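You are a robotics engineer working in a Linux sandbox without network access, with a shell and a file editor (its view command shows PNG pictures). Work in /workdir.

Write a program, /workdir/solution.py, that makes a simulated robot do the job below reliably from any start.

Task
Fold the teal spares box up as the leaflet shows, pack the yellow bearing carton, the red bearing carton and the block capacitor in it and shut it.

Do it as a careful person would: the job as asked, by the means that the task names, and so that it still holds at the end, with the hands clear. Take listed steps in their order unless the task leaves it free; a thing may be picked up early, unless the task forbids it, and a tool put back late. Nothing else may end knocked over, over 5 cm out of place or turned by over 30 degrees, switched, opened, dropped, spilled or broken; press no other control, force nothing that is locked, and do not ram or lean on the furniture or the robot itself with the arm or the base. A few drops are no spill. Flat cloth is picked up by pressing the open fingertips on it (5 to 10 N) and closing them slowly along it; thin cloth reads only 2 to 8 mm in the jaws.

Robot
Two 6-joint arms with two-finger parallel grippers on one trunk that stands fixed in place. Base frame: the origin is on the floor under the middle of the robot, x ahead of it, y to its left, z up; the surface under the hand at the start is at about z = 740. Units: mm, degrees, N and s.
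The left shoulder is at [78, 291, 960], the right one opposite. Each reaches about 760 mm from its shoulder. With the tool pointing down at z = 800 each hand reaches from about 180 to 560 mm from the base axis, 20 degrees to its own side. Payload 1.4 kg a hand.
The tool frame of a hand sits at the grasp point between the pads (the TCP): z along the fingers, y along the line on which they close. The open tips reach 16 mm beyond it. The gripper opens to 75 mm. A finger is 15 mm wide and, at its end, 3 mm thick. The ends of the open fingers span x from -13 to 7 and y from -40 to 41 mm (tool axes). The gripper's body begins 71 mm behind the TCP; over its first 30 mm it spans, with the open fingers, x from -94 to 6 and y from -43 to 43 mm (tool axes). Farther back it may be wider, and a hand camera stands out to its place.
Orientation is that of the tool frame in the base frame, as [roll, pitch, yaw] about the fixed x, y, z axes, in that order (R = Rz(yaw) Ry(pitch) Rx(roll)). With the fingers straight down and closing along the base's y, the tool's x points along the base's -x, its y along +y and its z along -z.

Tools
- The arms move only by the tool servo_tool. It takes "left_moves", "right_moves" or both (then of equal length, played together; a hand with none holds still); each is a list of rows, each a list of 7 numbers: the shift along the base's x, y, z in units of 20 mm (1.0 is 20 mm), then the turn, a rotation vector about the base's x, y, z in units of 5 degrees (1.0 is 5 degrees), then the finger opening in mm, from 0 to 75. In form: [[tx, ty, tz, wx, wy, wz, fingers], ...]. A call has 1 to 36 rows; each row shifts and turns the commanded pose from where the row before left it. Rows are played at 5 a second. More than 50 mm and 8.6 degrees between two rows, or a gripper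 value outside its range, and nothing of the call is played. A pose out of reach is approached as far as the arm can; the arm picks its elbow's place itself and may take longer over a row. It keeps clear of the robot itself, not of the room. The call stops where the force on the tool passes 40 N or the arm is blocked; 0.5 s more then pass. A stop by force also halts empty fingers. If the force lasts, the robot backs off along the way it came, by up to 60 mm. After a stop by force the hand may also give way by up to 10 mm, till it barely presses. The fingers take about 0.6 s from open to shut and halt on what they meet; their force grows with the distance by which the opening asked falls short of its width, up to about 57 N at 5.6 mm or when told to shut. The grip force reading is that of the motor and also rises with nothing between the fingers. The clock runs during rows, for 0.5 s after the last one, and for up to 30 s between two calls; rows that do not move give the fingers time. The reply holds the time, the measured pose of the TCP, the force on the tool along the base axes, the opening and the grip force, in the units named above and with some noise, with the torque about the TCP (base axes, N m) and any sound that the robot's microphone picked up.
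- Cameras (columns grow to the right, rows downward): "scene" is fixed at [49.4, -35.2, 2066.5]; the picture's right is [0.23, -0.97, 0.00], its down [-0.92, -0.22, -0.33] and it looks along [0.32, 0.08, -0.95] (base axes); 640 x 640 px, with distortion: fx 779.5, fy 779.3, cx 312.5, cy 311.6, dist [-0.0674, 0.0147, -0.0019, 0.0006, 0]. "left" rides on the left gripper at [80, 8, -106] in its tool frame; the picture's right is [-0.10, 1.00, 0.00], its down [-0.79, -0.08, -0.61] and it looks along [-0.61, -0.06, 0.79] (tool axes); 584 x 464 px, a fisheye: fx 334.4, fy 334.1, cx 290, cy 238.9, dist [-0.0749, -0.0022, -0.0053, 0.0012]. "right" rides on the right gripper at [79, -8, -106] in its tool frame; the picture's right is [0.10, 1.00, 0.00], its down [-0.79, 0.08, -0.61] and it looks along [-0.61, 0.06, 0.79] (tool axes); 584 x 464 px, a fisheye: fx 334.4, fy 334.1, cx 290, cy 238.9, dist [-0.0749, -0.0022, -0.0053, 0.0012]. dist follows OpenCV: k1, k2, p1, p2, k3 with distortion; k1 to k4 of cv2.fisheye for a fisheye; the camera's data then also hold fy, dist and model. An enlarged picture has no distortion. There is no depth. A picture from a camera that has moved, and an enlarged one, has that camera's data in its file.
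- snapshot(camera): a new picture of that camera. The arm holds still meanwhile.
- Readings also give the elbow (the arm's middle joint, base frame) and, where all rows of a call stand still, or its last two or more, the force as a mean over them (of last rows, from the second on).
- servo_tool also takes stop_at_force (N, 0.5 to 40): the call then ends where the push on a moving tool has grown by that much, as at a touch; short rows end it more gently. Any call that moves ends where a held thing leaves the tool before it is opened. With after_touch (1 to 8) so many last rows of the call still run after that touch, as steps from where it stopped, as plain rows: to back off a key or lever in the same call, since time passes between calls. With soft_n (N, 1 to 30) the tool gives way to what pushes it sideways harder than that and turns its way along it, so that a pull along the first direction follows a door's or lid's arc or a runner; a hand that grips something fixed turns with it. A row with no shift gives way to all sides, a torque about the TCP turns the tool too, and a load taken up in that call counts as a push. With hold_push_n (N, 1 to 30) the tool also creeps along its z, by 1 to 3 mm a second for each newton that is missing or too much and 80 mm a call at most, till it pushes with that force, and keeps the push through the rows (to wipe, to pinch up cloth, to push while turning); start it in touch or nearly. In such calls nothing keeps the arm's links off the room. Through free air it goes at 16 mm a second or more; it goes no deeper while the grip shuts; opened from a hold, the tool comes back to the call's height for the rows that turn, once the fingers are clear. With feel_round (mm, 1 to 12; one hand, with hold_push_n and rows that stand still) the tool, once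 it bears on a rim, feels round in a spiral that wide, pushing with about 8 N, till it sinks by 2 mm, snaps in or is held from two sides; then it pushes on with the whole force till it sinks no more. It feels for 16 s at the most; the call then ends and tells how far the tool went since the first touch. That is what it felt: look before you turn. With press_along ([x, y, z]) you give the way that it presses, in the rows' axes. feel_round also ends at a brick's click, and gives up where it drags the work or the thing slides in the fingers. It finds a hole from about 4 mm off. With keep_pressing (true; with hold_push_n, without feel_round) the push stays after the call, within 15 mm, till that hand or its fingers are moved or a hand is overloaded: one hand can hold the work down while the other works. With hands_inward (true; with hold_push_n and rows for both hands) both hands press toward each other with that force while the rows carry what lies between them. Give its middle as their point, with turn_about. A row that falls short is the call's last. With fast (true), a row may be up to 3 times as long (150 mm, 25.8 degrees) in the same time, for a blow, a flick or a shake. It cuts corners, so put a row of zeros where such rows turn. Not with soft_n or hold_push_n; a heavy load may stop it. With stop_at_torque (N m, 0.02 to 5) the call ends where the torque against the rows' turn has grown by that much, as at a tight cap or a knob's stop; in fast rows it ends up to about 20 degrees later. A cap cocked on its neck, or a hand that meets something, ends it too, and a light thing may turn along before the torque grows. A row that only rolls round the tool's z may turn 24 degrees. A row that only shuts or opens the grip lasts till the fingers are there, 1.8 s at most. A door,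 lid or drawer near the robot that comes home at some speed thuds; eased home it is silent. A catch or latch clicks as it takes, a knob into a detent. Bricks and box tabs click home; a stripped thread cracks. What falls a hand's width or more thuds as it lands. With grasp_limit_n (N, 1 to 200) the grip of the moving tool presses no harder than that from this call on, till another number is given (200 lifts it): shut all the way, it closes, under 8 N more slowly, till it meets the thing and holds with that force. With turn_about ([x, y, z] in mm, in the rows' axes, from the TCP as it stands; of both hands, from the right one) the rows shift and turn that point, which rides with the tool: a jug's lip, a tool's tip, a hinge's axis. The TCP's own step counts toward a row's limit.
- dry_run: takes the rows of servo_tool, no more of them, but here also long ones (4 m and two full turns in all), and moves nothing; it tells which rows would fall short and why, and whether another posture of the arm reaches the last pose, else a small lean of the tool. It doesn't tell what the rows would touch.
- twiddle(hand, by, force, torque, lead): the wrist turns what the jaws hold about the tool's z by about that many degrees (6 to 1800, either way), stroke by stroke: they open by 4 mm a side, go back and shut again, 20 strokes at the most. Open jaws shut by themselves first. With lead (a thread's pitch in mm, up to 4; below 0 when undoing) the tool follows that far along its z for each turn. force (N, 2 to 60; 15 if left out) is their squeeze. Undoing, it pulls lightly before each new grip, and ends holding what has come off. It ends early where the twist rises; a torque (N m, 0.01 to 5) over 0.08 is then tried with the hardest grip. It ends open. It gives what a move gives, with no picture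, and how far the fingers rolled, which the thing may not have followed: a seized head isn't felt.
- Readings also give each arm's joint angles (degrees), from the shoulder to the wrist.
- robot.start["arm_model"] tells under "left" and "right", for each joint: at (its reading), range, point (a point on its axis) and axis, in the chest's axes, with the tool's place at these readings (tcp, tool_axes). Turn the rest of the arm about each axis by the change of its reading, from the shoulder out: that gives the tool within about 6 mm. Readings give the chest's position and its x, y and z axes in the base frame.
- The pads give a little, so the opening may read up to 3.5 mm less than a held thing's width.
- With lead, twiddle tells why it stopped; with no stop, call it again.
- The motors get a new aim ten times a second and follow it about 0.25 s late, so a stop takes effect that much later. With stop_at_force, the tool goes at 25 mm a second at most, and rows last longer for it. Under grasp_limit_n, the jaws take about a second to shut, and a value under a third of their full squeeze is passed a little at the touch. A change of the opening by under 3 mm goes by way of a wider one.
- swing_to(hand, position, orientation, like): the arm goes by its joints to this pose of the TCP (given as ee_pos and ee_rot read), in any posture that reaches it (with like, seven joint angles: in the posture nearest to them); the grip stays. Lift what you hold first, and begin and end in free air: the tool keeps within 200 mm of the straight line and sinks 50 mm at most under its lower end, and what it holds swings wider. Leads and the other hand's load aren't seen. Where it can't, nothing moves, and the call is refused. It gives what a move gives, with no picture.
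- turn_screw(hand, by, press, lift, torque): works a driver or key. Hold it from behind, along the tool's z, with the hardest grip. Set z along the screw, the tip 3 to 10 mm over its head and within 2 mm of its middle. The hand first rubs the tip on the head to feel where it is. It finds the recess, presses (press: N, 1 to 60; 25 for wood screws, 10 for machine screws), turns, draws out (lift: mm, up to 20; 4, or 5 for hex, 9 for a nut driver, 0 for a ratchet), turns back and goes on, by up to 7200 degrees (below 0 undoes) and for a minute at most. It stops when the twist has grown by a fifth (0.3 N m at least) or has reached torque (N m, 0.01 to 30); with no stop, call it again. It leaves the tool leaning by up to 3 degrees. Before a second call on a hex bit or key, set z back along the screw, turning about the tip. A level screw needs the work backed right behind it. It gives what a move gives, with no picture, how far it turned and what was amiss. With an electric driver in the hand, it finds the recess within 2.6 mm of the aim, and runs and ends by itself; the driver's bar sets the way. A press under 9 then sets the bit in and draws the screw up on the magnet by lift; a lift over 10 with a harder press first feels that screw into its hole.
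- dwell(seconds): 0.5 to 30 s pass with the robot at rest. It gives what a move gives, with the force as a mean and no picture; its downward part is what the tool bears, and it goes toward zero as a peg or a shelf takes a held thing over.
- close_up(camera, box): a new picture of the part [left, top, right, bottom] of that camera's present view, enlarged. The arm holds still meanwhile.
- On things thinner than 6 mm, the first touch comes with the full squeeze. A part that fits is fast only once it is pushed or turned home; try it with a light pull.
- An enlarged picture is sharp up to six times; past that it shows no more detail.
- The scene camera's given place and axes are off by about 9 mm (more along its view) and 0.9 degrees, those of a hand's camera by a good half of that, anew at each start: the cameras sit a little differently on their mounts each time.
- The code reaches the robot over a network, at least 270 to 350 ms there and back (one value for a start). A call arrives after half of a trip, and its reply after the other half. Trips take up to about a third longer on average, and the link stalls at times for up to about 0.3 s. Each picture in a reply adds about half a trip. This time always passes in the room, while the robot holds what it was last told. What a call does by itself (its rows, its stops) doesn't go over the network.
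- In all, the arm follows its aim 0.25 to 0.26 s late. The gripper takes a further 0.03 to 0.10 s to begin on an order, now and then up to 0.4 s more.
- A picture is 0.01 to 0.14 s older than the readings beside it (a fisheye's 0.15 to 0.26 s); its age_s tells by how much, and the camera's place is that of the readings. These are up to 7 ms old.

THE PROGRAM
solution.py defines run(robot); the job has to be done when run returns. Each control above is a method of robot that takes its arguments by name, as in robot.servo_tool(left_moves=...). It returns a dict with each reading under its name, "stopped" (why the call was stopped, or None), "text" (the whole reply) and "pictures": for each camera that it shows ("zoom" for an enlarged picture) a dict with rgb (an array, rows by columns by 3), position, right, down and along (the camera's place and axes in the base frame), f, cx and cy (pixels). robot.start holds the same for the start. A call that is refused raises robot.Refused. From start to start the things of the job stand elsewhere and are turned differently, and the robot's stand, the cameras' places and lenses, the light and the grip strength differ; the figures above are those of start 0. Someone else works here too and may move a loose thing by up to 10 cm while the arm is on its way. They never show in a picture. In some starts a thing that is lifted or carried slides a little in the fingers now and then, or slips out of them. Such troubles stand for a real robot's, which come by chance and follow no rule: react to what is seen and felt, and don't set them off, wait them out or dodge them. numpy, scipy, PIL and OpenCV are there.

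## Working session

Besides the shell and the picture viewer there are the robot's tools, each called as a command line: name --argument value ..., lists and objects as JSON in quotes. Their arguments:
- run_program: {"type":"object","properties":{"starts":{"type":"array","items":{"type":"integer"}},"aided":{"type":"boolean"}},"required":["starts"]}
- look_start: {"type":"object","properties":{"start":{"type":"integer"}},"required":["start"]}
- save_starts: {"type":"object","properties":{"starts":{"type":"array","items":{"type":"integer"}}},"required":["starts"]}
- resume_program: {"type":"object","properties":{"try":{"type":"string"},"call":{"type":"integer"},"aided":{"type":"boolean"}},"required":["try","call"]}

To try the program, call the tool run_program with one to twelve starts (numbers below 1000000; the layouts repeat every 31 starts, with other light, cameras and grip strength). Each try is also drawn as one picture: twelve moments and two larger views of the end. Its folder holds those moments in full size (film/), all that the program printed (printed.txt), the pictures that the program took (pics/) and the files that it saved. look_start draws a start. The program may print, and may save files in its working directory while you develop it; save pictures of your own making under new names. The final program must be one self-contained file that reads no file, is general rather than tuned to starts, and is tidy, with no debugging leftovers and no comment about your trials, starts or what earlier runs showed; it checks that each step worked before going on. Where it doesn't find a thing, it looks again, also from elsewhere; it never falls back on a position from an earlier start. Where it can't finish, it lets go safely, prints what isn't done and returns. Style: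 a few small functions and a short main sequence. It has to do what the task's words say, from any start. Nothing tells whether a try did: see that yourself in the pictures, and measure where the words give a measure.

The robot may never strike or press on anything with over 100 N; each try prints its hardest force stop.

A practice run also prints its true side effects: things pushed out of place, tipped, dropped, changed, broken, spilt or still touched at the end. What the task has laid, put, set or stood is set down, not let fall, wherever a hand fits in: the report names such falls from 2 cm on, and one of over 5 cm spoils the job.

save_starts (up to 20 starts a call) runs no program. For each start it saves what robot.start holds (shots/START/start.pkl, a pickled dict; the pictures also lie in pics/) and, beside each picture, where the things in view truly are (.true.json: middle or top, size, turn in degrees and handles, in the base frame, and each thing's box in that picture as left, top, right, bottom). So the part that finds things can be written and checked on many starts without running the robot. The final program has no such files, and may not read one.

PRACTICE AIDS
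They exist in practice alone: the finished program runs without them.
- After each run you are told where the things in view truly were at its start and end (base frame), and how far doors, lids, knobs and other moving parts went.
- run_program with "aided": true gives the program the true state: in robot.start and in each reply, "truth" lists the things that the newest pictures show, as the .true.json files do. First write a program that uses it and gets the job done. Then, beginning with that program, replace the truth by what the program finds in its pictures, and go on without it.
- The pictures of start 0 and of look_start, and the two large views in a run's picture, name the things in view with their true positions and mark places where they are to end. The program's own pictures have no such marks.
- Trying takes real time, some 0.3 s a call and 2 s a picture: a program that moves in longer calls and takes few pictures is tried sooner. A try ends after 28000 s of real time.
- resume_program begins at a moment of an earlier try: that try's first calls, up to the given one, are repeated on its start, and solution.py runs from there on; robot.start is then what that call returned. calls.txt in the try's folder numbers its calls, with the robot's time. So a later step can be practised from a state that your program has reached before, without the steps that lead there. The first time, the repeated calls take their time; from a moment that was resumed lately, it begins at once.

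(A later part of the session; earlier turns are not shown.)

```bash
cd /workdir && cat src/d_fold.py
```

```text
# ---------------------------------------------------------------- folding

def crease_moment(angle):
    """N mm for each mm of a crease's length, while it is bent for the first time."""
    return np.interp(angle, [0, 10, 28, 60, 90, 180], [0, 1.1, 2.05, 1.65, 1.3, 1.15])


def along_and_normal(angle):
    return heading(angle)[:2], heading(angle + 90)[:2]


class Section:
    """A hand that works across one crease, in the upright plane through a point of it."""

    def __init__(self, cell, name, hand, camera, pitch=0):
        self.cell, self.name, self.hand, self.frame = cell, name, hand, cell.box.frame
        panel = PANELS[name]
        self.camera, self.pitch, self.out = panel.out + camera, pitch, panel.out
        self.hinge = np.array([*panel.hinge, 6.3 * abs(np.sin(np.radians(pitch)))])
        self.outer = np.sign(aim((0, 0, 0), self.camera)[:3, 1] @ heading(self.out))
        outline = np.array(panel.outline) - panel.hinge
        self.length = 46.5 if name == "inner wall" else (outline @ heading(self.out)[:2]).max()
        self.span = np.ptp(outline @ heading(self.out + 90)[:2])

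    def finger(self, side, spot, lean, width, force=(0, 0), opening=None):
        """The way point with the outer (1) or inner (-1) finger's end at a spot (outward, up), leaning outward."""
        plane = np.stack([heading(self.out), UP], 1)
        pose = aim(self.hinge + plane @ spot, self.camera, self.pitch, lean, self.out)
        return way_in(self.frame, pose, width if opening is None else opening, plane @ force, side * self.outer * width / 2)

    def poker(self, spot, force=(0, 0)):
        """The way point with the shut fingers' end at a spot."""
        return self.finger(0, spot, 4, 0, force)

    def pushing(self, angle, share=1.0):
        """The way point that bends the panel at an angle: on its edge up to upright, then on its back."""
        along, normal = along_and_normal(angle)
        on_back = np.interp(angle, [75, 100], [0, 1])
        radius = self.length - 11 * on_back
        spot = CARD / 2 * ([0, 1] - normal) + radius * along + (1 - on_back) * np.array([3.5, -5]) - 2.5 * on_back * normal
        dip = np.interp(angle, [8, 20, 30, 60, 100, 180], [-18, -12, -4, 10, 14, 85])
        force = crease_moment(max(angle, 22)) * self.span / radius / np.sin(np.radians(max(angle, 22) - dip))
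        return self.poker(spot, -share * force * heading(dip)[:2])

    def move(self, ways, **how):
        self.cell.move({self.hand: ways}, **how)

    def look(self):
        self.frame = self.cell.sight(self.hand)


def nip(cell, *job, lean=18):
    """Press the blank down with one finger and lift a panel's edge with the other, till it stays a little raised."""
    work = Section(cell, *job)
    width = min(work.length + 27, OPEN)
    level = np.degrees(CARD / width)
    cell.send(work.hand, work.finger(-1, (-22, 62), level, width))
    work.look()
    landing = work.finger(-1, (-22, CARD), level, width)._replace(push=np.r_[-18 * UP, 0, 0, 0])
    press_down(cell, {work.hand: landing})
    felt = cell.arms[work.hand].pose @ np.linalg.inv(landing.pose)
    cell.robot.say("   felt", (cell.arms[work.hand].pose - landing.pose)[:3, 3], np.linalg.inv(cell.box.frame)[:3, :3] @ turn_between(landing.pose, cell.arms[work.hand].pose))  #dbg

    def pinching(angle, force, opening, both=0.0):
        way = work.finger(-1, (-22, CARD), angle, work.length + 21.5 + angle / 9, force, opening)
        return Way(felt @ way.pose @ turn([0, min(angle + 18, 0) * 0.6, 0]), opening, way.push - np.r_[both * UP, 0, 0, 0])

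    work.move([landing._replace(pose=felt @ landing.pose, push=pinching(level, (0, -13), 0, 5).push)])
    work.move([pinching(level, (-1, -13), 0, 5)], wait=4, grip=7)
    work.move([pinching(level, (-3, -20), 0, 4)] * 5 + [pinching(angle, (-6, -25), 0) for angle in np.arange(-4, -lean - 1, -7)], grip=15)
    work.move([pinching(-lean, (0, -force), OPEN) for force in (15, 5, 1)]
              + [work.finger(-1, (-22, 55), -8, work.length + 20, opening=OPEN)], step=13)
    cell.box.expect_angle(work.name, 11, 3)


def take_hold(cell, hand, start, hold, force):
    """Bring one hand to the start of its work, and hold the blank down with the other."""
    other, (spot, *posture) = other_hand(hand), hold
    pose = aim((*spot, CARD), *posture)
    cell.travel(**{hand: start, other: raised(way_in(cell.box.frame, pose, 0), 62)})
    press_down(cell, {other: way_in(cell.sight(other), pose, 0, (0, 0, -force))})
    cell.holder = other


def push_over(cell, job, hold, goal, seconds, force, rest):
    """Push a raised edge toward its crease till the panel stands, then bend it on to a goal and keep it there a while."""
    work = Section(cell, *job)
    take_hold(cell, work.hand, work.poker((work.length + 11, 62)), hold, 20)
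    work.look()
    start, free = cell.box.angle(work.name), min(goal - 35, 100)
    ways = [work.pushing(angle) for angle in np.r_[20:70, 70:goal + 1:1.5] if angle > min(start, 90) - 10]
    if start < 30:
        press_down(cell, {work.hand: work.poker((work.length + 11, 0), (0, -2))})
        work.move([work.poker((work.length + 3, 0.5), (-push, -1.5)) for push in (0.5, 3, 6)]
                  + [work.pushing(angle) for angle in (8, 8, 12, 16, 20)], step=3)
    else:
        work.move([work.poker((work.length + 11, 30)), raised(ways[0], 0)], step=10)
    sweep(cell, work.hand, ways, 11)
    work.move([work.pushing(goal, force / np.linalg.norm(work.pushing(goal).push[:3]))], wait=5 * seconds)
    work.move([work.pushing(angle, 0.3) for angle in np.linspace(goal, free, 6)] + [work.pushing(free, 0)]
              + [work.poker((22 + 100 - free, height)) for height in (40, 70)], step=11)
    cell.box.expect_angle(work.name, rest, 5)
    for name, panel in PANELS.items():
        if panel.parent == work.name:
            cell.box.expect_angle(name, -5, 5)
    let_go(cell, [cell.holder], 62)


def turn_ear(cell, name, hand, flip, hold):
    """Clamp an ear from above and turn it in, far past square."""
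    panel = PANELS[name]
    sense, side = -np.sign(panel.hinge[0] * panel.hinge[1]), np.sign(panel.hinge[1])
    corner = np.array([panel.hinge[0], 76.5 * side, 0])
    start = np.clip(cell.box.angle(name), 30, 90)

    def clamping(angle, width, rise=0.0):
        toward = panel.out + sense * angle
        return way_in(cell.box.frame, aim(corner + 43 * heading(toward) + (30 + rise) * UP, toward + flip), width)

    def astride(rise):
        ear = carry(panel_poses(cell.box.shape)[NAMES.index(name)], corner + 43 * heading(panel.out) + (0, 38 * side, CARD / 2))
        way = clamping(start, 54, rise)
        across = way.pose[:3, 1]
        return way._replace(pose=shift(across * (across @ (ear - way.pose[:3, 3]))) @ way.pose)

    take_hold(cell, hand, astride(45), hold, 10)
    cell.sight(hand)
    cell.move({hand: [astride(25), astride(0)]}, step=9, wait=1)
    cell.move({hand: [clamping(start, 0)]}, wait=3, grip=30)
    cell.move({hand: [clamping(angle, 0, 1.5) for angle in np.linspace(start, 156, 24)]}, wait=30, grip=30)
    cell.move({hand: [clamping(angle, 0) for angle in np.linspace(156, 88, 10)]}, grip=30)
    cell.move({hand: [clamping(88, 30), clamping(88, 30), clamping(88, 30, 45)]}, step=14)
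    cell.box.expect_angle(name, 87)
    let_go(cell, [cell.holder], 62)


def drag(cell, goal):
    """Clamp a standing side from above and take the box by it to a place."""
    def carrying(work):
        held = np.linalg.inv(work.frame) @ work.finger(0, (0, 26), 0, 0).pose
        return [on_table(place) @ held for place in slide_path(cell.box.place, goal)]

    work = max((Section(cell, f"{side} side", hand, camera, pitch) for side in HANDS if cell.box.angle(f"{side} side") > 60
                for hand in HANDS for camera in (90, -90) for pitch in (-20, 0, 20)),
               key=lambda work: min(comfort(work.hand, carrying(work)).min(), 45) - abs(work.pitch) / 4)
    cell.robot.say("drag", work.name, work.hand, work.camera - work.out, work.pitch, comfort(work.hand, carrying(work)).min())  #dbg
    cell.send(work.hand, work.finger(0, (0, 75), 0, 50))
    work.look()
    work.move([work.finger(0, (0, 60), 0, 50), work.finger(0, (0, 26), 0, 50)], step=12)
    work.move([work.finger(0, (0, 26), 0, 0)], wait=4, grip=45)
    work.move([Way(pose, 0) for pose in carrying(work)], step=14, wait=1, grip=45)
    cell.box.expect_place(goal)
    work.frame = cell.box.frame
    work.move([work.finger(0, (0, height), 0, 40) for height in (26, 26, 26, 75)], step=14)


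def lifting(work, side, length, angle, lean, width, under):
    """The way point at which a leaning finger carries the end of a row of panels up about the first crease."""
    along, normal = along_and_normal(angle)
    spot = length * along + CARD / 2 * ([0, 1] - normal) - under * heading(90 - lean)[:2] + [3.5 * (side < 1), 0]
    force = crease_moment(0.75 * max(angle, 8)) * work.span / length
    return work.finger(side, spot, lean, width, force * normal - np.interp(angle, [0, 20, 50], [4, 3.5, 0]) * along)


def get_under(work, side, length, lean, width):
    press_down(work.cell, {work.hand: work.finger(side, (length + 10, 0.5), lean, width, (0, -2.5))})
    work.move([work.finger(side, (length + 3.5 * (side < 1) - 1, 1), lean, width, force) for force in ((-1, -2), (-3.5, -1))], step=3)


def rolling(work, angle):
    """The way point at which the inner finger rolls the inner wall over the top of the front wall."""
    along, normal = along_and_normal(90 + angle)
    spot = (-3.4, 49.5) + np.interp(angle, [50, 100], [24, 33]) * along - 4.8 * normal
    force = np.interp(angle, [0, 20, 45, 100, 150], [3, 6, 9.5, 6.5, 6]) * (normal - 0.2 * along)
    return work.finger(-1, spot, np.interp(angle, [90, 150], [20, -4]), np.interp(angle, [90, 150], [45, 34]), force)


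def raise_strip(work):
    """Push the straight strip up with the inner finger."""
    box = work.cell.box
    edge = carry(np.linalg.inv(box.frame) @ panel_poses(box.shape)[NAMES.index("inner wall")], (-173, 0, 0)) - work.hinge
    length, start = np.clip(np.linalg.norm(edge) + 2, 75, 100), np.degrees(np.arctan2(edge[2], -edge[0]))
    ways = [lifting(work, -1, length, angle, np.interp(angle, [40, 80], [24, 20]), np.interp(angle, [45, 85], [0, 45]),
                    np.interp(angle, [4, 60, 90], [6, 14, 25])) for angle in range(4, 91) if angle > min(start, 80) - 14]
    if start < 18:
        get_under(work, -1, length + 1.5, 24, 0)
    else:
        work.move([work.finger(-1, (115, 40), 24, 0), raised(ways[0], 0)], step=10)
    sweep(work.cell, work.hand, ways, 12)


def raise_hook(work):
    """Push a strip that has curled and sprung back up again with the outer finger."""
    start = np.clip(work.cell.box.angle("front wall") - 10, 14, 60)
    ways = [lifting(work, 1, 50, angle, 20, OPEN, 12) for angle in np.arange(start, 83, 0.7)]
    work.move([work.finger(1, (66, 62), 20, OPEN), raised(ways[0], 0)], step=10)
    sweep(work.cell, work.hand, ways, 22)
    work.move([rolling(work, 95)], wait=2)


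def lock_wall(work):
    """Squeeze the rolled wall till its tabs stand in their slots, and press its top down till they click home."""
    arm = work.cell.arms[work.hand]
    work.move([work.finger(-1, (-19, 20), -14, 30, (3, -5))], wait=1)
    work.move([work.finger(0, (-1, 22), -14, 0, (0, -4))], wait=6, grip=35)
    if work.cell.robot.variant:  #dbg
        work.move([work.finger(0, (1, 22), -22, 0, (0, -9))], wait=3, grip=20)  #dbg
        work.move([work.finger(0, (-1, 22), -12, 0, (0, -6))], wait=1, grip=12)  #dbg
    else:  #dbg
      work.move([work.finger(0, (-1, 22), -14, 0, (0, -20))], wait=4, grip=12)
    here = work.finger(0, (-1, min(arm.pose[2, 3] - TABLE, 22)), -12, 0)
    work.move([here], grip=12)
    work.move([here._replace(width=36)] * 3 + [work.finger(0, (-3, 64), -6, 36)] * 2, step=16)
    top = work.finger(0, (-4.5, 51), 0, 0, (0, -5))
    press_down(work.cell, {work.hand: top})
    if (top.pose - arm.pose)[2, 3] < 6:
        work.move([top._replace(push=3 * top.push)], wait=3)
    work.move([raised(top, 0), raised(top, 30)], step=14)


def fold_front(cell, job, hold):
    """Roll the front wall over the ears and lock it, going on from whatever shape it is in."""
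    work = Section(cell, *job)
    take_hold(cell, work.hand, work.finger(-1, (111, 62), 24, 0), hold, 22)
    work.look()
    curled = cell.box.angle("wall top") + cell.box.angle("inner wall") > 85
    if curled and cell.box.angle("front wall") > 78:
        work.move([work.finger(0, (-10, height), -14, 50) for height in (75, 75, 24)], step=12)
    else:
        (raise_hook if curled else raise_strip)(work)
        sweep(cell, work.hand, [rolling(work, angle) for angle in range(95 * curled, 151)], 18)
    for name, angle in zip(STRIP, (89, 80, 100)):
        cell.box.expect_angle(name, angle, 2)
    for side in HANDS:
        cell.box.expect_angle(f"{side} side", 89, 2)
        cell.box.expect_angle(f"{side} front ear", 90, 1)
    lock_wall(work)
    let_go(cell, [cell.holder], 62)


AJAR = 68  # the lid's angle at which the flap's end is still clear above the front wall


def on_lid(wall, lid, far, under=0.0):
    """A spot so far along the lid and so far under its middle plane, with the back wall and the lid at these angles."""
    along, normal = along_and_normal(wall + lid)
    return (0, CARD / 2) + 48.2 * heading(wall)[:2] + far * along + under * normal


def raise_lid(work):
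    """Clamp the flap and swing the lid and the back wall up by it, till they stay raised."""
    flap = np.clip(work.cell.box.angle("flap"), 45, 62)

    def clamping(angle, width, rise=0.0, pull=0.0):
        along, normal = along_and_normal(angle)
        lean = 82 - flap - angle
        spot = on_lid(angle, 0, 133) + 17 * heading(angle + flap)[:2] + rise * heading(90 - lean)[:2]
        return work.finger(0, spot, lean, width, pull * (normal + 0.7 * along))

    work.move([clamping(0, 40, 45), clamping(0, 40)], step=10)
    work.move([clamping(0, 0)], wait=3, grip=40)
    work.move([clamping(angle, 0, 0, 1.5) for angle in range(3, 40, 3)], step=10, wait=15, grip=40)
    work.move([clamping(angle, 0) for angle in np.linspace(39, 15, 8)], step=12, grip=40)
    work.move([clamping(15, 44), clamping(15, 44), clamping(15, 44, 45)], step=12)
    work.move([work.finger(1, spot, 30, 70) for spot in ((240, 95), (192, 15))], step=14)


def lower_lid(work, clamp):
    """With the front wall clamped, fold the back wall up and the lid over, till the wings are inside.

    The finger slides toward the hinge as it pushes, which keeps the free box down on the table.
    """
    cell, start = work.cell, work.cell.box.angle("back wall") + 0.7 * work.cell.box.angle("lid")

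    def closing(lid, far=None, width=70):
        along, normal = along_and_normal(90 + lid)
        far = far or 118 - 0.45 * lid
        return work.finger(1, on_lid(90, lid, far, -3), 30, width, (180 - start) / far * (normal - 0.4 * along))

    cell.travel(**{work.hand: work.finger(0, (210, 70), 24, 40), clamp.hand: clamp.finger(0, (-3.4, 75), 0, 40)})
    cell.cruise[work.hand] = TABLE + 215
    clamp.look()
    clamp.move([clamp.finger(0, (-3.4, height), 0, 40) for height in (66, 24)], step=10)
    clamp.move([clamp.finger(0, (-3.4, 24), 0, 0, (0, -4))], wait=3)
    cell.holder = clamp.hand
    work.look()
    ways = [lifting(work, 1, 181, angle, 30, 70, 20) for angle in range(9, 91) if angle > min(start, 80) - 12]
    if start < 20:
        raise_lid(work)
    else:
        work.move([work.finger(1, (215, 70), 30, 70), raised(ways[0], 0)], step=14)
    cell.box.expect_angle("back wall", 47)
    cell.box.expect_angle("lid", 38)
    sweep(cell, work.hand, ways, 10)
    work.move([closing(lid) for lid in (0, 7, 14, 21, 28, 34, 34, 26, 18)], step=10)
    cell.holder = None
    clamp.move([clamp.finger(0, (-3.4, 24), 0, 28)] * 3 + [clamp.finger(0, (2, 66), 10, 28)] * 2 + [clamp.finger(0, (110, 70), 10, 28)], step=14)
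    work.move([closing(lid) for lid in np.linspace(18, AJAR, 11)], step=7, wait=5)
    cell.box.expect_angle("back wall", 87, 2)
    cell.box.expect_angle("lid", AJAR, 4)
    work.look()
    work.move([closing(AJAR - 3 * share, 88 - 30 * share, 70 - 70 * share) for share in np.linspace(0, 1, 13)], wait=1)


def steer(cell, goals, bias):
    """Take hands to way points under load, adding what they fall short by to their bias."""
    for _ in range(3):
        cell.move({hand: [way._replace(pose=shift(bias[hand]) @ way.pose)] for hand, way in goals.items()}, step=4)
        misses = {hand: (way.pose - cell.arms[hand].pose)[:3, 3] for hand, way in goals.items()}
        cell.robot.say("   steer", *[misses[hand] @ cell.box.frame[:3, :3] for hand in goals])  #dbg
        if np.abs(list(misses.values())).max() < 1.5:
            return
        for hand, miss in misses.items():
            bias[hand] += np.clip(miss, -4, 4)


def holding_lid(work, lid, lean, width=62, force=3.1, prop=0.0):
    """The way point at which the inner finger holds the lid down, while the outer one stands behind the box."""
    way = work.finger(-1, on_lid(86, lid, 58, -2), lean, width + 2, (0, -force), opening=width)
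    return way._replace(push=way.push + work.finger(1, (0, 0), lean, width, (-prop, 0)).push)


def hold_ajar(back, front, bias):
    """Hold the lid from behind, and correct the hold till the other hand sees it ajar by just so much."""
    cell = back.cell
    back.move([holding_lid(back, AJAR, 10, width) for width in (*range(0, 73, 6), 72)])
    back.move([holding_lid(back, AJAR, 33, width) for width in (72, 72, 67, 62)], wait=1)
    front.frame, held = back.frame, AJAR
    front.move([front.finger(0, (-185, 90), -25, 0), front.finger(0, (-162, 92), -25, 0)], step=14, wait=1)
    for _ in range(4):
        steer(cell, {back.hand: holding_lid(back, held, 33)}, bias)
        cell.box.expect_place(cell.box.place, (6, 6, 2))
        cell.box.expect_angle("back wall", 86, 2)
        cell.box.expect_angle("lid", AJAR, 6)
        front.look()
        excess = cell.box.angle("back wall") + cell.box.angle("lid") - 86 - AJAR
        if abs(excess) < 2.5:
            return held - AJAR
        held -= np.clip(excess, -5, 5)
    raise Trouble("the lid could not be held ajar")


def tuck_flap(back, front):
    """With the lid held ajar from behind, bend the flap in front just enough to go inside, and press the lid home."""
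    cell, rest, bias = back.cell, back.cell.box.angle("flap"), {hand: np.zeros(3) for hand in HANDS}
    error = hold_ajar(back, front, bias)

    def tucking(lid, flap, share=1.0):
        along, normal = along_and_normal(86 + lid + flap)
        force = share * np.interp(flap, [rest - 5, 98], [0, 6.5]) * normal
        return {front.hand: front.finger(1, on_lid(86, lid, 133) + 23 * along - 1.4 * normal, -25, 6, force, opening=0),
                back.hand: holding_lid(back, lid + error, 101 - lid, prop=force[0])}

    for flap in np.linspace(rest - 12, 82, 4):
        steer(cell, tucking(AJAR, flap), bias)
    for flap in (97, 103, 109, 115):
        steer(cell, tucking(AJAR, flap), bias)
        for lid in (AJAR + 6, 82):
            goals = tucking(lid, flap)
            cell.move({hand: [way._replace(pose=shift(bias[hand]) @ way.pose)] for hand, way in goals.items()}, step=4, wait=1)
        cell.robot.say("   high", (cell.arms[front.hand].pose - goals[front.hand].pose)[2, 3])  #dbg
        if (cell.arms[front.hand].pose - goals[front.hand].pose)[2, 3] < 7:
            break
    else:
        raise Trouble("the flap would not go inside")
    cell.move({hand: [way] for hand, way in tucking(82, 90, 0).items()}, step=3)
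    front.move([front.finger(0, spot, -25, 0) for spot in ((-145, 70), (-140, 95), (-115, 85))], step=10)
    for lid, force in ((86, 0), (90, 2), (92.5, 2.5)):
        cell.move({front.hand: [front.finger(0, on_lid(86, lid, 118, -2.5), -25, 0, (0, -force))],
                   back.hand: [holding_lid(back, lid + error, 106 - lid, force=2)]}, step=4, wait=1)
    cell.box.expect_angle("back wall", 89, 2)
    cell.box.expect_angle("lid", 91, 4)
    cell.box.expect_angle("flap", 87, 1)
    let_go(cell, [back.hand], 60)
    let_go(cell, [front.hand], 60)


def catch_lid(back, front):
    """Set the shut fingers on a lid that has stayed nearly shut."""
    lid = min(back.cell.box.angle("back wall") + back.cell.box.angle("lid") - 86, AJAR)
    back.cell.travel(**{back.hand: raised(holding_lid(back, lid, 10, 0), 60), front.hand: front.finger(0, (-185, 90), -25, 0)})
    back.look()
    back.move([raised(holding_lid(back, lid, 10, 0), 8), holding_lid(back, AJAR, 10, 0)], step=8)
```

```bash
cd /workdir && cat src/c_cell.py
```

```text
# ---------------------------------------------------------------- moving and looking

CRUISE = TABLE + 85
HOMES = {"left": Way(aim((330, 290, CRUISE + 60), 180), OPEN), "right": Way(aim((330, -290, CRUISE + 60), 180), OPEN)}


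def other_hand(hand):
    return HANDS[hand == "left"]


def leaflet_gap(points, free=0.0):
    """How far points are from the corner of the table where the leaflet stands; up to x = free it is known not to."""
    return np.maximum(max(free, 570) + 0.3 * (points[..., 2] - TABLE) - points[..., 0], -30 - points[..., 1])


def trunk_gap(points):
    """How far the balls of an arm stay from the robot's chest and shoulders."""
    x, y, z = np.moveaxis(points, -1, 0)
    gaps = np.minimum(np.maximum(x - 165, z - 868), np.maximum(np.hypot(x - 60, np.abs(y) - 300) - 66, z - 1050))
    return (gaps - BALLS[:, 4]).min(-1)


def comfort(hand, poses, free=0.0):
    """How far, in about mm, an arm stays from its joints' limits, the trunk, the wall and the leaflet at each pose."""
    points = balls(hand, solve(hand, np.asarray(poses)))
    gaps = np.minimum(550 - points[..., 1], leaflet_gap(points, free)) - BALLS[:, 4]
    return np.min([2 * joint_margins(hand, poses), trunk_gap(points), gaps.min(-1)], 0)


def route(hand, start, end, height):
    """Way points from one free pose to another, above a height where they lie apart."""
    if np.linalg.norm((end.pose - start.pose)[:2, 3]) < 12 and np.linalg.norm(turn_between(start.pose, end.pose)) < 12:
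        return line(start, end, 25)
    first, last = (shift(UP * max(height - way.pose[2, 3], 0)) @ way.pose for way in (start, end))
    joints = solve(hand, np.array([first, last]), 17)
    count = int(max(np.linalg.norm((last - first)[:3, 3]) / 40, np.linalg.norm(np.ptp(joints, axis=0)[3:]) / 8)) + 1
    ways = [Way(first, start.width)]
    for share in np.arange(1, count + 1) / count:
        pose = chain(hand, joints[0] + share * (joints[1] - joints[0]))[6]
        pose[:3, 3] = blend(first, last, share)[:3, 3]
        ways.append(Way(pose, end.width))
    return line(start, ways[0], 25) + ways[1:] + line(ways[-1], end, 20)


def side_by_side(routes):
    """The way points of the hands as pairs; a hand that is done waits."""
    length = max(map(len, routes.values()))
    return [{hand: ways[min(step, len(ways) - 1)] for hand, ways in routes.items()} for step in range(length)]


class Cell:
    """The robot and what it knows of the box."""

    def __init__(self, robot):
        self.robot = robot
        self.arms = {hand: Arm(hand, robot.start) for hand in HANDS}
        self.gains = {camera: colour_gains(picture) for camera, picture in robot.start["pictures"].items()}
        self.box = Tracker(self.arms)
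        self.cruise = dict.fromkeys(HANDS, CRUISE)
        self.shunned = set()
        self.holder = None
        self.carrier = None
        self.items = {}
        self.clicks = 0
        self.trouble = None

    def play(self, routes, grip=200):
        """Play the hands' way points together."""
        rows = {hand: [] for hand in routes}
        for ways in side_by_side(routes):
            parts = {hand: self.arms[hand].rows(way) for hand, way in ways.items()}
            for hand, part in parts.items():
                rows[hand] += part + [[0] * 6 + part[0][6:]] * (max(map(len, parts.values())) - len(part))
        for first in range(0, max(map(len, rows.values())), 36):
            moves = {hand + "_moves": part[first:first + 36] for hand, part in rows.items()}
            reply = self.robot.servo_tool(**moves, grasp_limit_n=grip)
            for arm in self.arms.values():
                arm.read(reply)
            self.robot.played(self, routes, first + 36 >= max(map(len, rows.values())))  #dbg
            self.clicks += reply["text"].count("click")
            if reply["stopped"]:
                for arm in self.arms.values():
                    arm.restart()
                raise Trouble("a move was stopped: " + reply["stopped"])
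            if "hand out of reach" in reply["text"]:
                for arm in self.arms.values():
                    if np.linalg.norm((arm.way.pose - arm.pose)[:3, 3]) > 15:
                        arm.restart()
                    arm.adrift = True
                self.robot.say(reply["text"][reply["text"].index("hand out of reach") - 30:][:200])  #dbg
                raise Trouble("a hand could not get where it should")

    def move(self, plans, step=6.0, wait=0, grip=200):
        """Move hands in step through way points, by so many mm a row; a holding hand leans against the other's push."""
        if self.holder and self.holder not in plans:
            hold, (ways,) = self.arms[self.holder].way, plans.values()
            plans = {**plans, self.holder: [hold._replace(push=np.r_[-way.push[:2] / 2, hold.push[2:]]) for way in ways]}
        routes = {hand: [self.arms[hand].way] for hand in plans}
        for goals in side_by_side(plans):
            count = max(steps_between(routes[hand][-1], goal, step) for hand, goal in goals.items())
            for hand, goal in goals.items():
                routes[hand] += between(routes[hand][-1], goal, count)
        self.play({hand: ways[1:] + ways[-1:] * wait for hand, ways in routes.items()}, grip)

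    def settle(self, arm):
        """In free air, make the robot's command a known one again by naming it outright."""
        arm.restart()
        angles = Rotation.from_matrix(arm.command[:3, :3]).as_euler("xyz", degrees=True)
        with suppress(self.robot.Refused):
            arm.read(self.robot.swing_to(hand=arm.name, position=arm.command[:3, 3].tolist(), orientation=angles.tolist()))
            arm.adrift = False

    def room(self, stages):
        """The routes for stages of goals, and how near the arms come to each other on them."""
        now = {hand: arm.way for hand, arm in self.arms.items()}
        plans, passed = [], []
        for goals in stages:
            plans.append({hand: route(hand, now[hand], goal, self.cruise[hand]) for hand, goal in goals.items()})
            for ways in side_by_side(plans[-1]):
                now.update(ways)
                joints = np.array([solve(hand, now[hand].pose) for hand in HANDS])
                passed += [joints, joints - [arm.offsets for arm in self.arms.values()]]
        return clearance(*np.moveaxis(passed, 1, 0)).min(), plans

    def travel(self, **goals):
        """Take free hands to poses in free air, together or in turn, as keeps the arms apart."""
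        for hand in goals:
            if self.arms[hand].adrift:
                self.settle(self.arms[hand])
        turns = [{hand: goal} for hand, goal in goals.items()]
        choices = [[goals], turns, turns[::-1]]
        if len(goals) == 2:
            choices += [[{hand: HOMES[hand]}] + order for hand, order in zip(goals, (turns[::-1], turns))]
        options = []
        for stages in choices:
            options.append(self.room(stages))
            if options[-1][0] > 22:
                break
        for routes in max(options, key=lambda option: option[0])[1]:
            self.play({hand: ways + ways[-1:] for hand, ways in routes.items()})

    def send(self, hand, goal):
        """Take one hand to a pose and the other out of its way."""
        self.travel(**{hand: goal, other_hand(hand): HOMES[other_hand(hand)]})

    def picture(self, camera):
        reply = self.robot.snapshot(camera=camera)
        self.clicks += reply["text"].count("click")
        return View(balanced(reply["pictures"][camera], self.gains[camera]))

    def first_views(self):
        return {camera: View(balanced(picture, self.gains[camera])) for camera, picture in self.robot.start["pictures"].items()}

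    def look(self, hand):
        """Bring the box's shape up to date from a hand's camera."""
        view = self.picture(hand)
        self.robot.looking(self, hand, view)  #dbg
        self.box.update(self.arms[hand], view)
        self.robot.looked(self, hand)  #dbg

    def sight(self, hand):
        """The box's frame as a hand finds it now; it has to be about where it was expected."""
        expected = self.box.place
        self.look(hand)
        if np.linalg.norm((self.box.place - expected) * [1, 1, 2.6]) > 40:
            raise Trouble("the box is not where it was")
        return self.box.frame


def way_in(frame, pose, width, force=(0, 0, 0), finger=0.0):
    """A way point from a pose and force in a frame, both meant for a point so far along the jaws."""
    pose, force = frame @ pose, frame[:3, :3] @ force
    return Way(pose @ shift([0, -finger, 0]), width, np.r_[force, np.cross(pose[:3, 1] * finger, force)])


def overlooking(hand, point):
    """The way point of an open hand at a point, with its camera toward its shoulder."""
    x, y, _ = SHOULDERS[hand] - point
    return Way(aim(point, np.degrees(np.arctan2(y, x)), np.interp(np.hypot(x, y), [420, 600], [0, 28])), OPEN)


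def raised(way, height):
    return Way(shift(UP * height) @ way.pose, way.width)


def press_down(cell, goals):
    """Lower hands gently on to what lies under them and build up their push."""
    cell.move({hand: [raised(way, 9)] for hand, way in goals.items()}, step=16)
    cell.move({hand: [raised(way, 0), way._replace(push=way.push / 6), way] for hand, way in goals.items()}, step=3.5)


def let_go(cell, hands, height):
    """Ease the hands' push off where they stand, and lift them."""
    plans, cell.holder = {}, None
    for hand in hands:
        arm = cell.arms[hand]
        eased = raised(arm.way, 0)
        eased.pose[:2, 3] = arm.pose[:2, 3]
        plans[hand] = [eased, raised(eased, 6), raised(eased, height)]
    cell.move(plans, step=18)


def lifting_off(arm, height):
    eased = Way(arm.pose, min(arm.width + 12, OPEN))
    return [eased._replace(width=arm.way.width), eased, eased, raised(eased, max(height - eased.pose[2, 3], 0))]


def withdraw(cell):
    """Set down what a hand still carries, let go of whatever the hands touch, and lift them straight up."""
    carrier, cell.carrier, cell.holder = cell.arms.get(cell.carrier), None, None
    if carrier and carrier.width > 20:
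        with suppress(Trouble):
            cell.move({carrier.name: [raised(Way(carrier.pose, 0), TABLE + 2 - carrier.pose[2, 3])]}, wait=2, grip=30)
    for hands in (HANDS, HANDS[:1], HANDS[1:], HANDS):
        with suppress(Trouble):
            cell.move({hand: lifting_off(cell.arms[hand], cell.cruise[hand]) for hand in hands}, step=10)
            if hands == HANDS:
                return


@contextmanager
def recovering(cell):
    """Go on after something that fails, with both hands withdrawn."""
    try:
        yield
    except Trouble as trouble:
        cell.robot.say("TROUBLE", trouble, getattr(cell.box, "last", ""))  #dbg
        cell.robot.film()  #dbg
        cell.trouble = trouble
        withdraw(cell)


def persist(cell, action, check, tries=4):
    """Repeat an action till a check shows that it has worked."""
    for _ in range(tries):
        cell.trouble = Trouble("it did not come out as it should")
        with recovering(cell):
            action()
        with recovering(cell):
            if check():
                return
        cell.robot.say("AGAIN") if tries < 10 else 0  #dbg
    raise cell.trouble


def look_down(cell, hand):
    cell.send(hand, overlooking(hand, carry(cell.box.frame, (-20, 0, 215))))
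    cell.look(hand)


def survey(cell, hand):
    """Look at the box from where a hand is, or else from high above it with either hand."""
    with suppress(Trouble):
        return cell.look(hand)
    cell.robot.say("SURVEY", cell.box.last)  #dbg
    with suppress(Trouble):
        return look_down(cell, hand)
    return look_down(cell, other_hand(hand))


def sweep(cell, hand, ways, stride):
    """Lead a hand along an arc, a stride ahead of where it has got to, and push harder when it falls behind."""
    def progress():
        return np.argmin([np.linalg.norm((way.pose - cell.arms[hand].pose)[:3, 3]) for way in ways])

    last, done, effort = len(ways) - 1, progress(), 1.0
    for _ in range(last // stride + 12):
        target = min(done + stride, last)
        middle = ways[(done + target + 1) // 2]
        push = middle.push * min(effort, 22 / np.linalg.norm(middle.push[:3]))
        cell.move({hand: [middle._replace(push=push), ways[target]._replace(push=push)]}, step=9)
        done = progress()
        cell.robot.say("   sweep", target, done, effort)  #dbg
        if done > target + 70:
            raise Trouble("a finger slipped off a panel")
        if done >= last - 3 or (done >= last - 7 and effort > 1.15):
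            return
        effort = np.clip(effort + (target - done - 1) / (3 * stride), 0.8, 2.6)
    raise Trouble("a panel would not bend far enough")


def learn_mount(cell, hand):
    """Learn a camera's place on its hand from the fingers, seen alike against two parts of the blank."""
    arm, seen = cell.arms[hand], []
    for spot in ((0, 0), (12, 12), (-12, -12), (-30, 0), (30, 0), (0, 25), (0, -25), (170, 0), (190, 0)):
        with recovering(cell):
            cell.send(hand, overlooking(hand, carry(cell.box.frame, (*spot, 55))))
        zoom = balanced(cell.robot.close_up(camera=hand, box=[130, 95, 460, 390])["pictures"]["zoom"], cell.gains[hand])
        ends = [find_finger_end(zoom, pixel) for pixel in project(zoom, arm.lens, FINGER_ENDS)]
        cell.robot.say("ends", hand, ends)  #dbg
        if any(end is None for end in ends):
            view = cell.picture(hand)
            cell.box.expect_place(search_box([(view, cell.box.eye(arm, view))], cell.box.shape, np.arange(-180, 180, 4)))
            continue
        for earlier in seen:
            if np.abs(earlier - ends).max() < 1.3:
                arm.mount = fit_mount(zoom, arm.lens, (earlier + ends) / 2)
                return
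        seen.append(np.array(ends))
    raise Trouble("the fingers were not seen against the blank")


def find_box(cell):
    """Find the flat blank in the first pictures, then with each hand from near by."""
    views = [(view, camera_pose(view.picture)) for view in cell.first_views().values()]
    cell.box.expect_place(search_box(views, cell.box.shape, np.arange(-180, 180, 4)))
    for hand in HANDS:
        learn_mount(cell, hand)
        survey(cell, hand)


# ---------------------------------------------------------------- sliding the blank

PRESS_SPOTS = [(0, 0), (-45, 0), (-150, 0), (-150, 45), (-150, -45), (95, 0), (170, 0), (225, 0),
               (0, 100), (0, -100), (-95, 100), (-95, -100), (92, 100), (92, -100)]
TABLE_NEAR = 280


def swept_by(path):
    """The points of the table that the flat blank covers along a path."""
    points = np.r_[RIM_POINTS[::2], np.pad(PRESS_SPOTS, ((0, 0), (0, 1)))]
    return np.concatenate([carry(on_table(place), points) for place in path])


def slide_path(start, goal):
    """Places from a start to a goal, in a bow that keeps the lid's end from swinging out toward the leaflet."""
    goal = np.r_[goal[:2], start[2] + wrap(goal[2] - start[2])]
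    straight = np.linspace(start, goal, int(np.linalg.norm((goal - start) * [1, 1, 2.6]) / 10) + 2)
    bow = np.outer(np.sin(np.linspace(0, np.pi, len(straight))), [-0.55, -0.83, 0])
    known = swept_by([start, goal])[:, :2] + 6
    for depth in range(0, 200, 10):
        path = straight + depth * bow
        points = swept_by(path[::2])
        if (points[leaflet_gap(points) < 0, None, :2] < known).all(-1).any(-1).all() or path[:, 0].min() < 290:
            break
    return path


def pressing(hand, path, spot, force=14.0):
    """The poses and pushes of a hand that takes a spot of the blank along a path, leaning back where it is far."""
    track = np.array([carry(on_table(place), (*spot, CARD)) for place in path])
    reach, ahead = SHOULDERS[hand] - track, np.gradient(track, axis=0)
    leans = np.interp(np.hypot(reach[:, 0], reach[:, 1]), [400, 520], [0, 14])
    poses = [aim(point, 180, 0, lean, np.degrees(np.arctan2(y, x))) for point, lean, (x, y, _) in zip(track, leans, reach)]
    pushes = force * (0.62 * ahead / (np.linalg.norm(ahead, axis=1)[:, None] + 1e-9) - UP)
    return np.array(poses), np.pad(pushes, ((0, 0), (0, 3)))


def postures(arm, path, spot):
    """Along a path: whether a hand can press on a spot, and its commanded joints when lifted, in touch and pushing."""
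    poses, pushes = pressing(arm.name, path, spot)
    lifted, joints = shift(UP * (CRUISE - TABLE)) @ poses, solve(arm.name, poses)
    commands = np.array([solve(arm.name, lifted, 17), joints, joints + give(arm.name, joints, pushes)]) - arm.offsets
    usable = (joint_margins(arm.name, poses) > 10) & (joint_margins(arm.name, lifted) > -4) & (poses[:, 0, 3] > TABLE_NEAR)
    return usable & (trunk_gap(balls(arm.name, commands)).min(0) > 8), commands


def plan_stroke(cell, path):
    """How far along a path two hands can take the blank at best, and by which spots; those that have failed come last."""
    lefts, rights = ({spot: postures(arm, path, spot) for spot in PRESS_SPOTS} for arm in cell.arms.values())
    options = []
    for (left, (left_can, left_joints)), (right, (right_can, right_joints)) in product(lefts.items(), rights.items()):
        span = np.linalg.norm(np.subtract(left, right))
        if span > 165 and left_can[0] and right_can[0]:
            count = np.argmin(np.r_[left_can & right_can & (clearance(left_joints, right_joints).min(0) > 18), False])
            if count > 1 and clearance(left_joints[:2, None, 0], right_joints[:2, 0]).min() > 14:
                failed = len(cell.shunned & {*zip(HANDS, (left, right))})
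                options.append((-failed, count, min(span, 300) - abs(left[1]) - abs(right[1]), left, right))
    if not options:
        raise Trouble("the blank cannot be reached with both hands")
    _, count, _, *spots = max(options)
    return count, dict(zip(HANDS, spots))


def slide(cell, goal):
    """Take the flat blank one stroke toward a place by pressing on it with both hands."""
    start = cell.box.place
    path = slide_path(start, goal + [0, 0, np.clip(0.2 * wrap(goal[2] - start[2]), -8, 8)])
    count, spots = plan_stroke(cell, path)
    cell.shunned.update(spots.items())
    cell.robot.say("slide", start, path[count - 1], count, len(path), *spots.values())  #dbg
    cell.travel(**{hand: Way(shift(UP * 40) @ pressing(hand, path, spot)[0][0], 0) for hand, spot in spots.items()})
    landing, stroke = {}, {}
    for hand, spot in spots.items():
        cell.sight(hand)
        poses, pushes = pressing(hand, path[:count] + np.linspace(cell.box.place - start, [0, 0, 0], count), spot)
        landing[hand] = Way(poses[0], 0, pushes[0] * [0, 0, 1, 0, 0, 0])
        stroke[hand] = [Way(pose, 0, push) for pose, push in zip(poses, pushes)]
        stroke[hand] += stroke[hand][-1:] + [landing[hand]._replace(pose=poses[-1])]
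    press_down(cell, landing)
    cell.box.expect_place(path[count - 1])
    cell.move(stroke, step=8)
    cell.shunned.clear()
    let_go(cell, HANDS, 40)
```

```bash
cd /workdir && cat src/f_main.py && cat spy.py && cat sum.py && cat ed.py
```

```text
# ---------------------------------------------------------------- the job

# Where the box has to lie for the arms to reach their work: x, y and the heading of the lid.
STATIONS = np.array([[390.0, -60, -45], [362, -28, -25], [360, 45, -82], [360, 85, -82]])
# How far a panel is bent, for how many seconds and with what force, the angle that it should keep and the least that will do.
Bend = namedtuple("Bend", "goal seconds force rest least")
SIDE, WING, FLAP = Bend(147, 16, 13, 87, 83), Bend(170, 0, 6, 96, 89), Bend(104, 0, 4.5, 62, 55)
# For each panel: the station, the hand, its camera's side and its pitches for nipping and for pushing, and the other
# hand's hold, which is a spot and a posture.
FLAPS = {
    "right side": (0, "right", -90, 0, -30, ((0, 10), -120, 0, 22, 180), SIDE),
    "left side": (1, "left", 90, 3, 0, ((0, -30), 0, 0, 14, -120), SIDE),
    "left wing": (3, "right", 90, 0, -30, ((200, -30), 150, 0, 24, 195), WING),
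    "right wing": (3, "right", -90, -5, -30, ((200, 10), -100, 0, 28, 180), WING),
    "flap": (3, "right", -90, 5, 0, ((140, 0), 120, 0, 22, 180), FLAP)}
# For each ear: the hand, its camera's side and the other hand's hold.
EARS = {
    "left back ear": ("right", 0, ((-150, 0), -120, 0, 0, 0)),
    "right back ear": ("right", 180, ((-150, 0), -90, 0, 12, 180)),
    "left front ear": ("left", 0, ((160, 0), -150, 0, 0, 0)),
    "right front ear": ("left", 180, ((220, 0), -150, 0, 0, 0))}


def bring(cell, station):
    """Have the box lie at a station; while its front is still flat, nothing may lie in its way."""
    def there():
        miss = cell.box.place - STATIONS[station]
        return np.linalg.norm(miss[:2]) < 20 and abs(wrap(miss[2])) < 6

    def seen_there():
        survey(cell, min(HANDS, key=lambda hand: np.linalg.norm((cell.arms[hand].pose - cell.box.frame)[:3, 3])))
        return there()

    if cell.clicks < 2:
        clear_way(cell, STATIONS[station:3])
    if not there():
        move = drag if max(cell.box.angle(f"{side} side") for side in HANDS) > 60 else slide
        persist(cell, lambda: move(cell, STATIONS[station]), seen_there, tries=12)


def seen_angle(cell, hand, name):
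    survey(cell, hand)
    return cell.box.angle(name)


def find(cell, _):
    find_box(cell)
    find_items(cell)


def fold_flap(cell, name):
    station, hand, camera, nip_pitch, pitch, hold, bend = FLAPS[name]

    def loosen():
        bring(cell, station)
        nip(cell, name, hand, camera, nip_pitch)

    def fold():
        if cell.box.angle(name) < 20:
            persist(cell, loosen, lambda: seen_angle(cell, hand, name) > 6.5, tries=6)
        bring(cell, station)
        push_over(cell, (name, hand, camera, pitch), hold, *bend[:4])

    persist(cell, fold, lambda: seen_angle(cell, hand, name) > bend.least)


def fold_ear(cell, name):
    def fold():
        bring(cell, 2)
        turn_ear(cell, name, *EARS[name])

    persist(cell, fold, lambda: seen_angle(cell, EARS[name][0], name) > 78)


def fold_wall(cell, name):
    def fold():
        bring(cell, 2)
        if sum(map(cell.box.angle, STRIP)) < 12:
            nip(cell, "inner wall", "left", 90, 0, lean=32)
        fold_front(cell, (name, "left", 90, -15), ((40, 0), -120, 0, 22, -60))

    def locked():
        if cell.clicks >= 2:
            cell.box.guesses.clear()
        survey(cell, "left")
        return cell.clicks >= 2

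    persist(cell, fold, locked)


def pack(cell, name):
    persist(cell, lambda: put_in(cell, name), lambda: packed(cell, name), tries=5)


def shut(cell, name):
    def close():
        if cell.box.angle("back wall") < 20:
            bring(cell, 3)
        back, front = Section(cell, "back wall", "right", -90, 20), Section(cell, "back wall", "left", -90, -10)
        if cell.box.angle("back wall") + cell.box.angle(name) > 125:
            catch_lid(back, front)
        else:
            lower_lid(back, Section(cell, "front wall", "left", 90, -24))
        tuck_flap(back, front)

    def stays_shut():
        cell.travel(**HOMES)
        cell.robot.dwell(seconds=5)
        survey(cell, "left")
        return cell.box.angle("back wall") + cell.box.angle(name) > 173 and cell.box.angle("flap") > 72

    persist(cell, close, stays_shut)


STEPS = [("find", find, "box"), ("fold", fold_flap, "right side"), ("fold", fold_flap, "left side"),
         *[("fold", fold_ear, name) for name in EARS], ("fold", fold_wall, "front wall"),
         *[("fold", fold_flap, name) for name in ("left wing", "right wing", "flap")],
         *[("pack", pack, name) for name in ITEMS], ("shut", shut, "lid")]


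def run(robot):
    cell = Cell(robot)
    for number, (_, step, name) in enumerate(STEPS):
        cell.box.guesses += likely_angles(name)
        try:
            step(cell, name)
        except Trouble as trouble:
            print(f"Stopped, as {trouble}. Not done:", ", ".join(f"{verb} the {name}" for verb, _, name in STEPS[number:]))
            break
    with recovering(cell):
        withdraw(cell)
        cell.travel(**HOMES)
"""dev harness: logs, checkpoints"""
import sys,os,re,pickle,time,copy; sys.path.insert(0,'/workdir')
import numpy as np
from core import *
import core
np.set_printoptions(precision=1,suppress=True,linewidth=220)
def start_no(): return int(re.search(r'start(\d+)',os.getcwd()).group(1))
def short(n): return ''.join(w[0] for w in n.split()) if ' ' in n else n
def f(a,p=1): return '['+' '.join(f'{x:.{p}f}' for x in a)+']'
class Spy:
    def __init__(s,robot,n=0):
        s.r=robot; s.variant=0; s.start=robot.start; s.n=n; s.out=open('out.txt','w'); s.last=robot.start; s.looks=[]; s.moves=[]; s.truth={}; s.t=0; s.cell=None; s.Refused=robot.Refused; s.note(robot.start)
    def __getattr__(s,k):
        fn=getattr(s.r,k)
        def call(**kw):
            r=fn(**kw); s.n+=1; s.last=r; s.t=r.get('time',s.t)
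            s.note(r)
            return r
        return call
    def note(s,r):
        for t in r.get('truth',[]): s.truth[t['name']+str(t.get('size',[''])[0] if 'carton' in t['name'] else '')]=t
    def item(s,name):
        t=[t for t in s.truth.values() if t.get('size',[0])[0]==ITEMS[name].size[0]]
        return f(np.r_[t[0]['centre'],t[0]['yaw']%180,t[0]['tilt']],0) if t else '-'
    def ang(s):
        o=''
        for t in s.last.get('truth',[]):
            if t['name']=='teal spares box': o=f"box({t['centre'][0]:.0f},{t['centre'][1]:.0f},{t['centre'][2]-741:.0f},{wrap(t['yaw']+90):.0f},t{t['tilt']}) "+o
            if 'now' in t and abs(t['now'])>1.5: o+=f"{short(t['name'][16:])}={t['now']:.0f} "
        return o
    def say(s,*a): print(f'{s.n} {s.t:.0f}s',*[f(x) if isinstance(x,np.ndarray) else f'{x:.1f}' if isinstance(x,float) else x for x in a],file=s.out,flush=True)
    def played(s,cell,routes,done):
        o=''; B=np.linalg.inv(cell.box.frame)
        for h in routes:
            a=cell.arms[h]; p=(B@a.pose)[:3,3]; o+=f" {h[0]}{f(p,0)}"+(f" e{f(p-(B@a.way.pose)[:3,3],0)}" if done else '')+f" w{a.width:.0f}"+(f" F{f(B[:3,:3]@a.way.push[:3],0)}" if a.way.push.any() else '')
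            if done: s.moves.append((s.n,h,a.joints,a.wanted,a.slack.copy(),0,a.way.push,a.adrift,s.last[h+'_ft_force']))
        snd=[l for l in s.last['text'].splitlines() if re.search('sound|click|thud|short|heard|snap|micro',l,re.I)]
        s.say('  .'+o,s.ang(),(s.last['stopped'] or '')[:150],' '.join(snd)[:200])
    def looking(s,cell,hand,view):
        a=cell.arms[hand]; s.looks.append(dict(n=s.n,hand=hand,state=cell.box.state.copy(),cover=cell.box.cover.copy(),mount=a.mount,lens=a.lens,truth=copy.deepcopy(s.truth),likely=list(cell.box.guesses),pic={k:(cv2.imencode('.png',v)[1] if k=='rgb' else v) for k,v in view.picture.items()}))
    def looked(s,cell,hand):
        b=cell.box; s.looks[-1]['after']=b.state.copy(); s.say('look',hand[0],b.last[0],b.last[1],str(b.last[2]).replace(',',''),f(b.shape[:3]),'off',f(cell.arms[hand].offsets),' '.join(f'{short(n)}={b.angle(n):.0f}' for n in NAMES[1:] if abs(b.angle(n))>2))
    def film(s,r=190,p=(0,0,20)):
        sc=s.scene; q=carry(s.cell.box.frame,p); c=project(sc,camera_pose(sc),q); k=r*sc['f']/np.linalg.norm(q-sc['position'])
        s.close_up(camera='scene',box=[int(x) for x in np.clip([c[0]-k,c[1]-k,c[0]+k,c[1]+k],0,639)]); s.say('film')
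    def check(s,name):
        c=s.cell; r=c.robot; c.robot=None; pickle.dump((s.n,c,s.scene),open(f'ck_{name}.pkl','wb')); c.robot=r; s.say('=====',name); s.dump()
    def dump(s): pickle.dump((s.looks,s.moves),open('log.pkl','wb'))
def begin(robot,ck=None):
    s=Spy(robot)
    if ck:
        s.n,cell,s.scene=pickle.load(open(ck,'rb')); cell.robot=s; cell.__dict__.setdefault('items',{}); cell.__dict__.setdefault('clicks',0); cell.__dict__.setdefault('carrier',None); b=cell.box; b.shape=b.state[12:]
        for i,a in enumerate(cell.arms.values()): a.offsets=b.state[6*i:6*i+6]
    else: cell=Cell(s); s.scene={k:v for k,v in robot.start['pictures']['scene'].items() if k!='rgb'}
    s.cell=cell
    return s,cell
def steps(s,seq,after=None,tries=1):
    import traceback
    names=[n for n,_ in seq]; bad=0
    for n,fn in seq[names.index(after)+1 if after else 0:]:
        try: fn()
        except Trouble as e:
            s.say('TROUBLE',e); bad+=1
            try: s.film(); withdraw(s.cell)
            except Trouble as e: s.say('TROUBLE2',e); break
            if bad>tries: break
        except Exception: s.say('EXC',traceback.format_exc()[-700:]); break
        s.check(n)
    s.dump()
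def job(s,after=None,until=None,extra=()):
    """run core.STEPS with checkpoints"""
    import traceback
    seq=[(n.replace(' ','_').split('_bearing')[0],fn,n) for _,fn,n in STEPS]; names=[q[0] for q in seq]
    for key,fn,n in seq[names.index(after)+1 if after else 0:names.index(until)+1 if until else None]:
        s.cell.box.guesses+=likely_angles(n)
        try: fn(s.cell,n)
        except Trouble as e: s.say('GAVE UP',key,e); break
        except Exception: s.say('EXC',traceback.format_exc()[-900:]); break
        s.check(key)
    else: s.say('ALL DONE')
    if not until:
        with recovering(s.cell): withdraw(s.cell); s.cell.travel(**HOMES)
    s.dump()
#!/usr/bin/env python3
import sys,glob,re
for d in sorted(glob.glob(f'runs/{sys.argv[1]}_start*')):
    o=[]
    try: L=open(d+'/out.txt').read().splitlines()
    except: continue
    for i,l in enumerate(L):
        w=l.split()
        if '=====' in l: o.append(''.join(x[0] for x in w[-1].split('_'))+'@'+w[0])
        elif re.search('TROUBLE|GAVE|SURVEY|ALL DONE|AGAIN',l): o.append('<'+w[0]+' '+re.sub(r'TROUBLE |a move was stopped: |\(\d+, \d+, \[.*','',' '.join(w[2:]))[:55]+'>')
        elif 'EXC' in l: o.append('EXC '+' '.join(L[-5:])[-330:])
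    print(d[5:],' '.join(o))
def sub(f,a,b):
    f='/workdir/src/'+{'a':'a_base','b':'b_box','c':'c_cell','d':'d_fold','e':'e_items','f':'f_main'}[f]+'.py'
    t=open(f).read(); assert t.count(a)==1,(f,a,t.count(a)); open(f,'w').write(t.replace(a,b))
```

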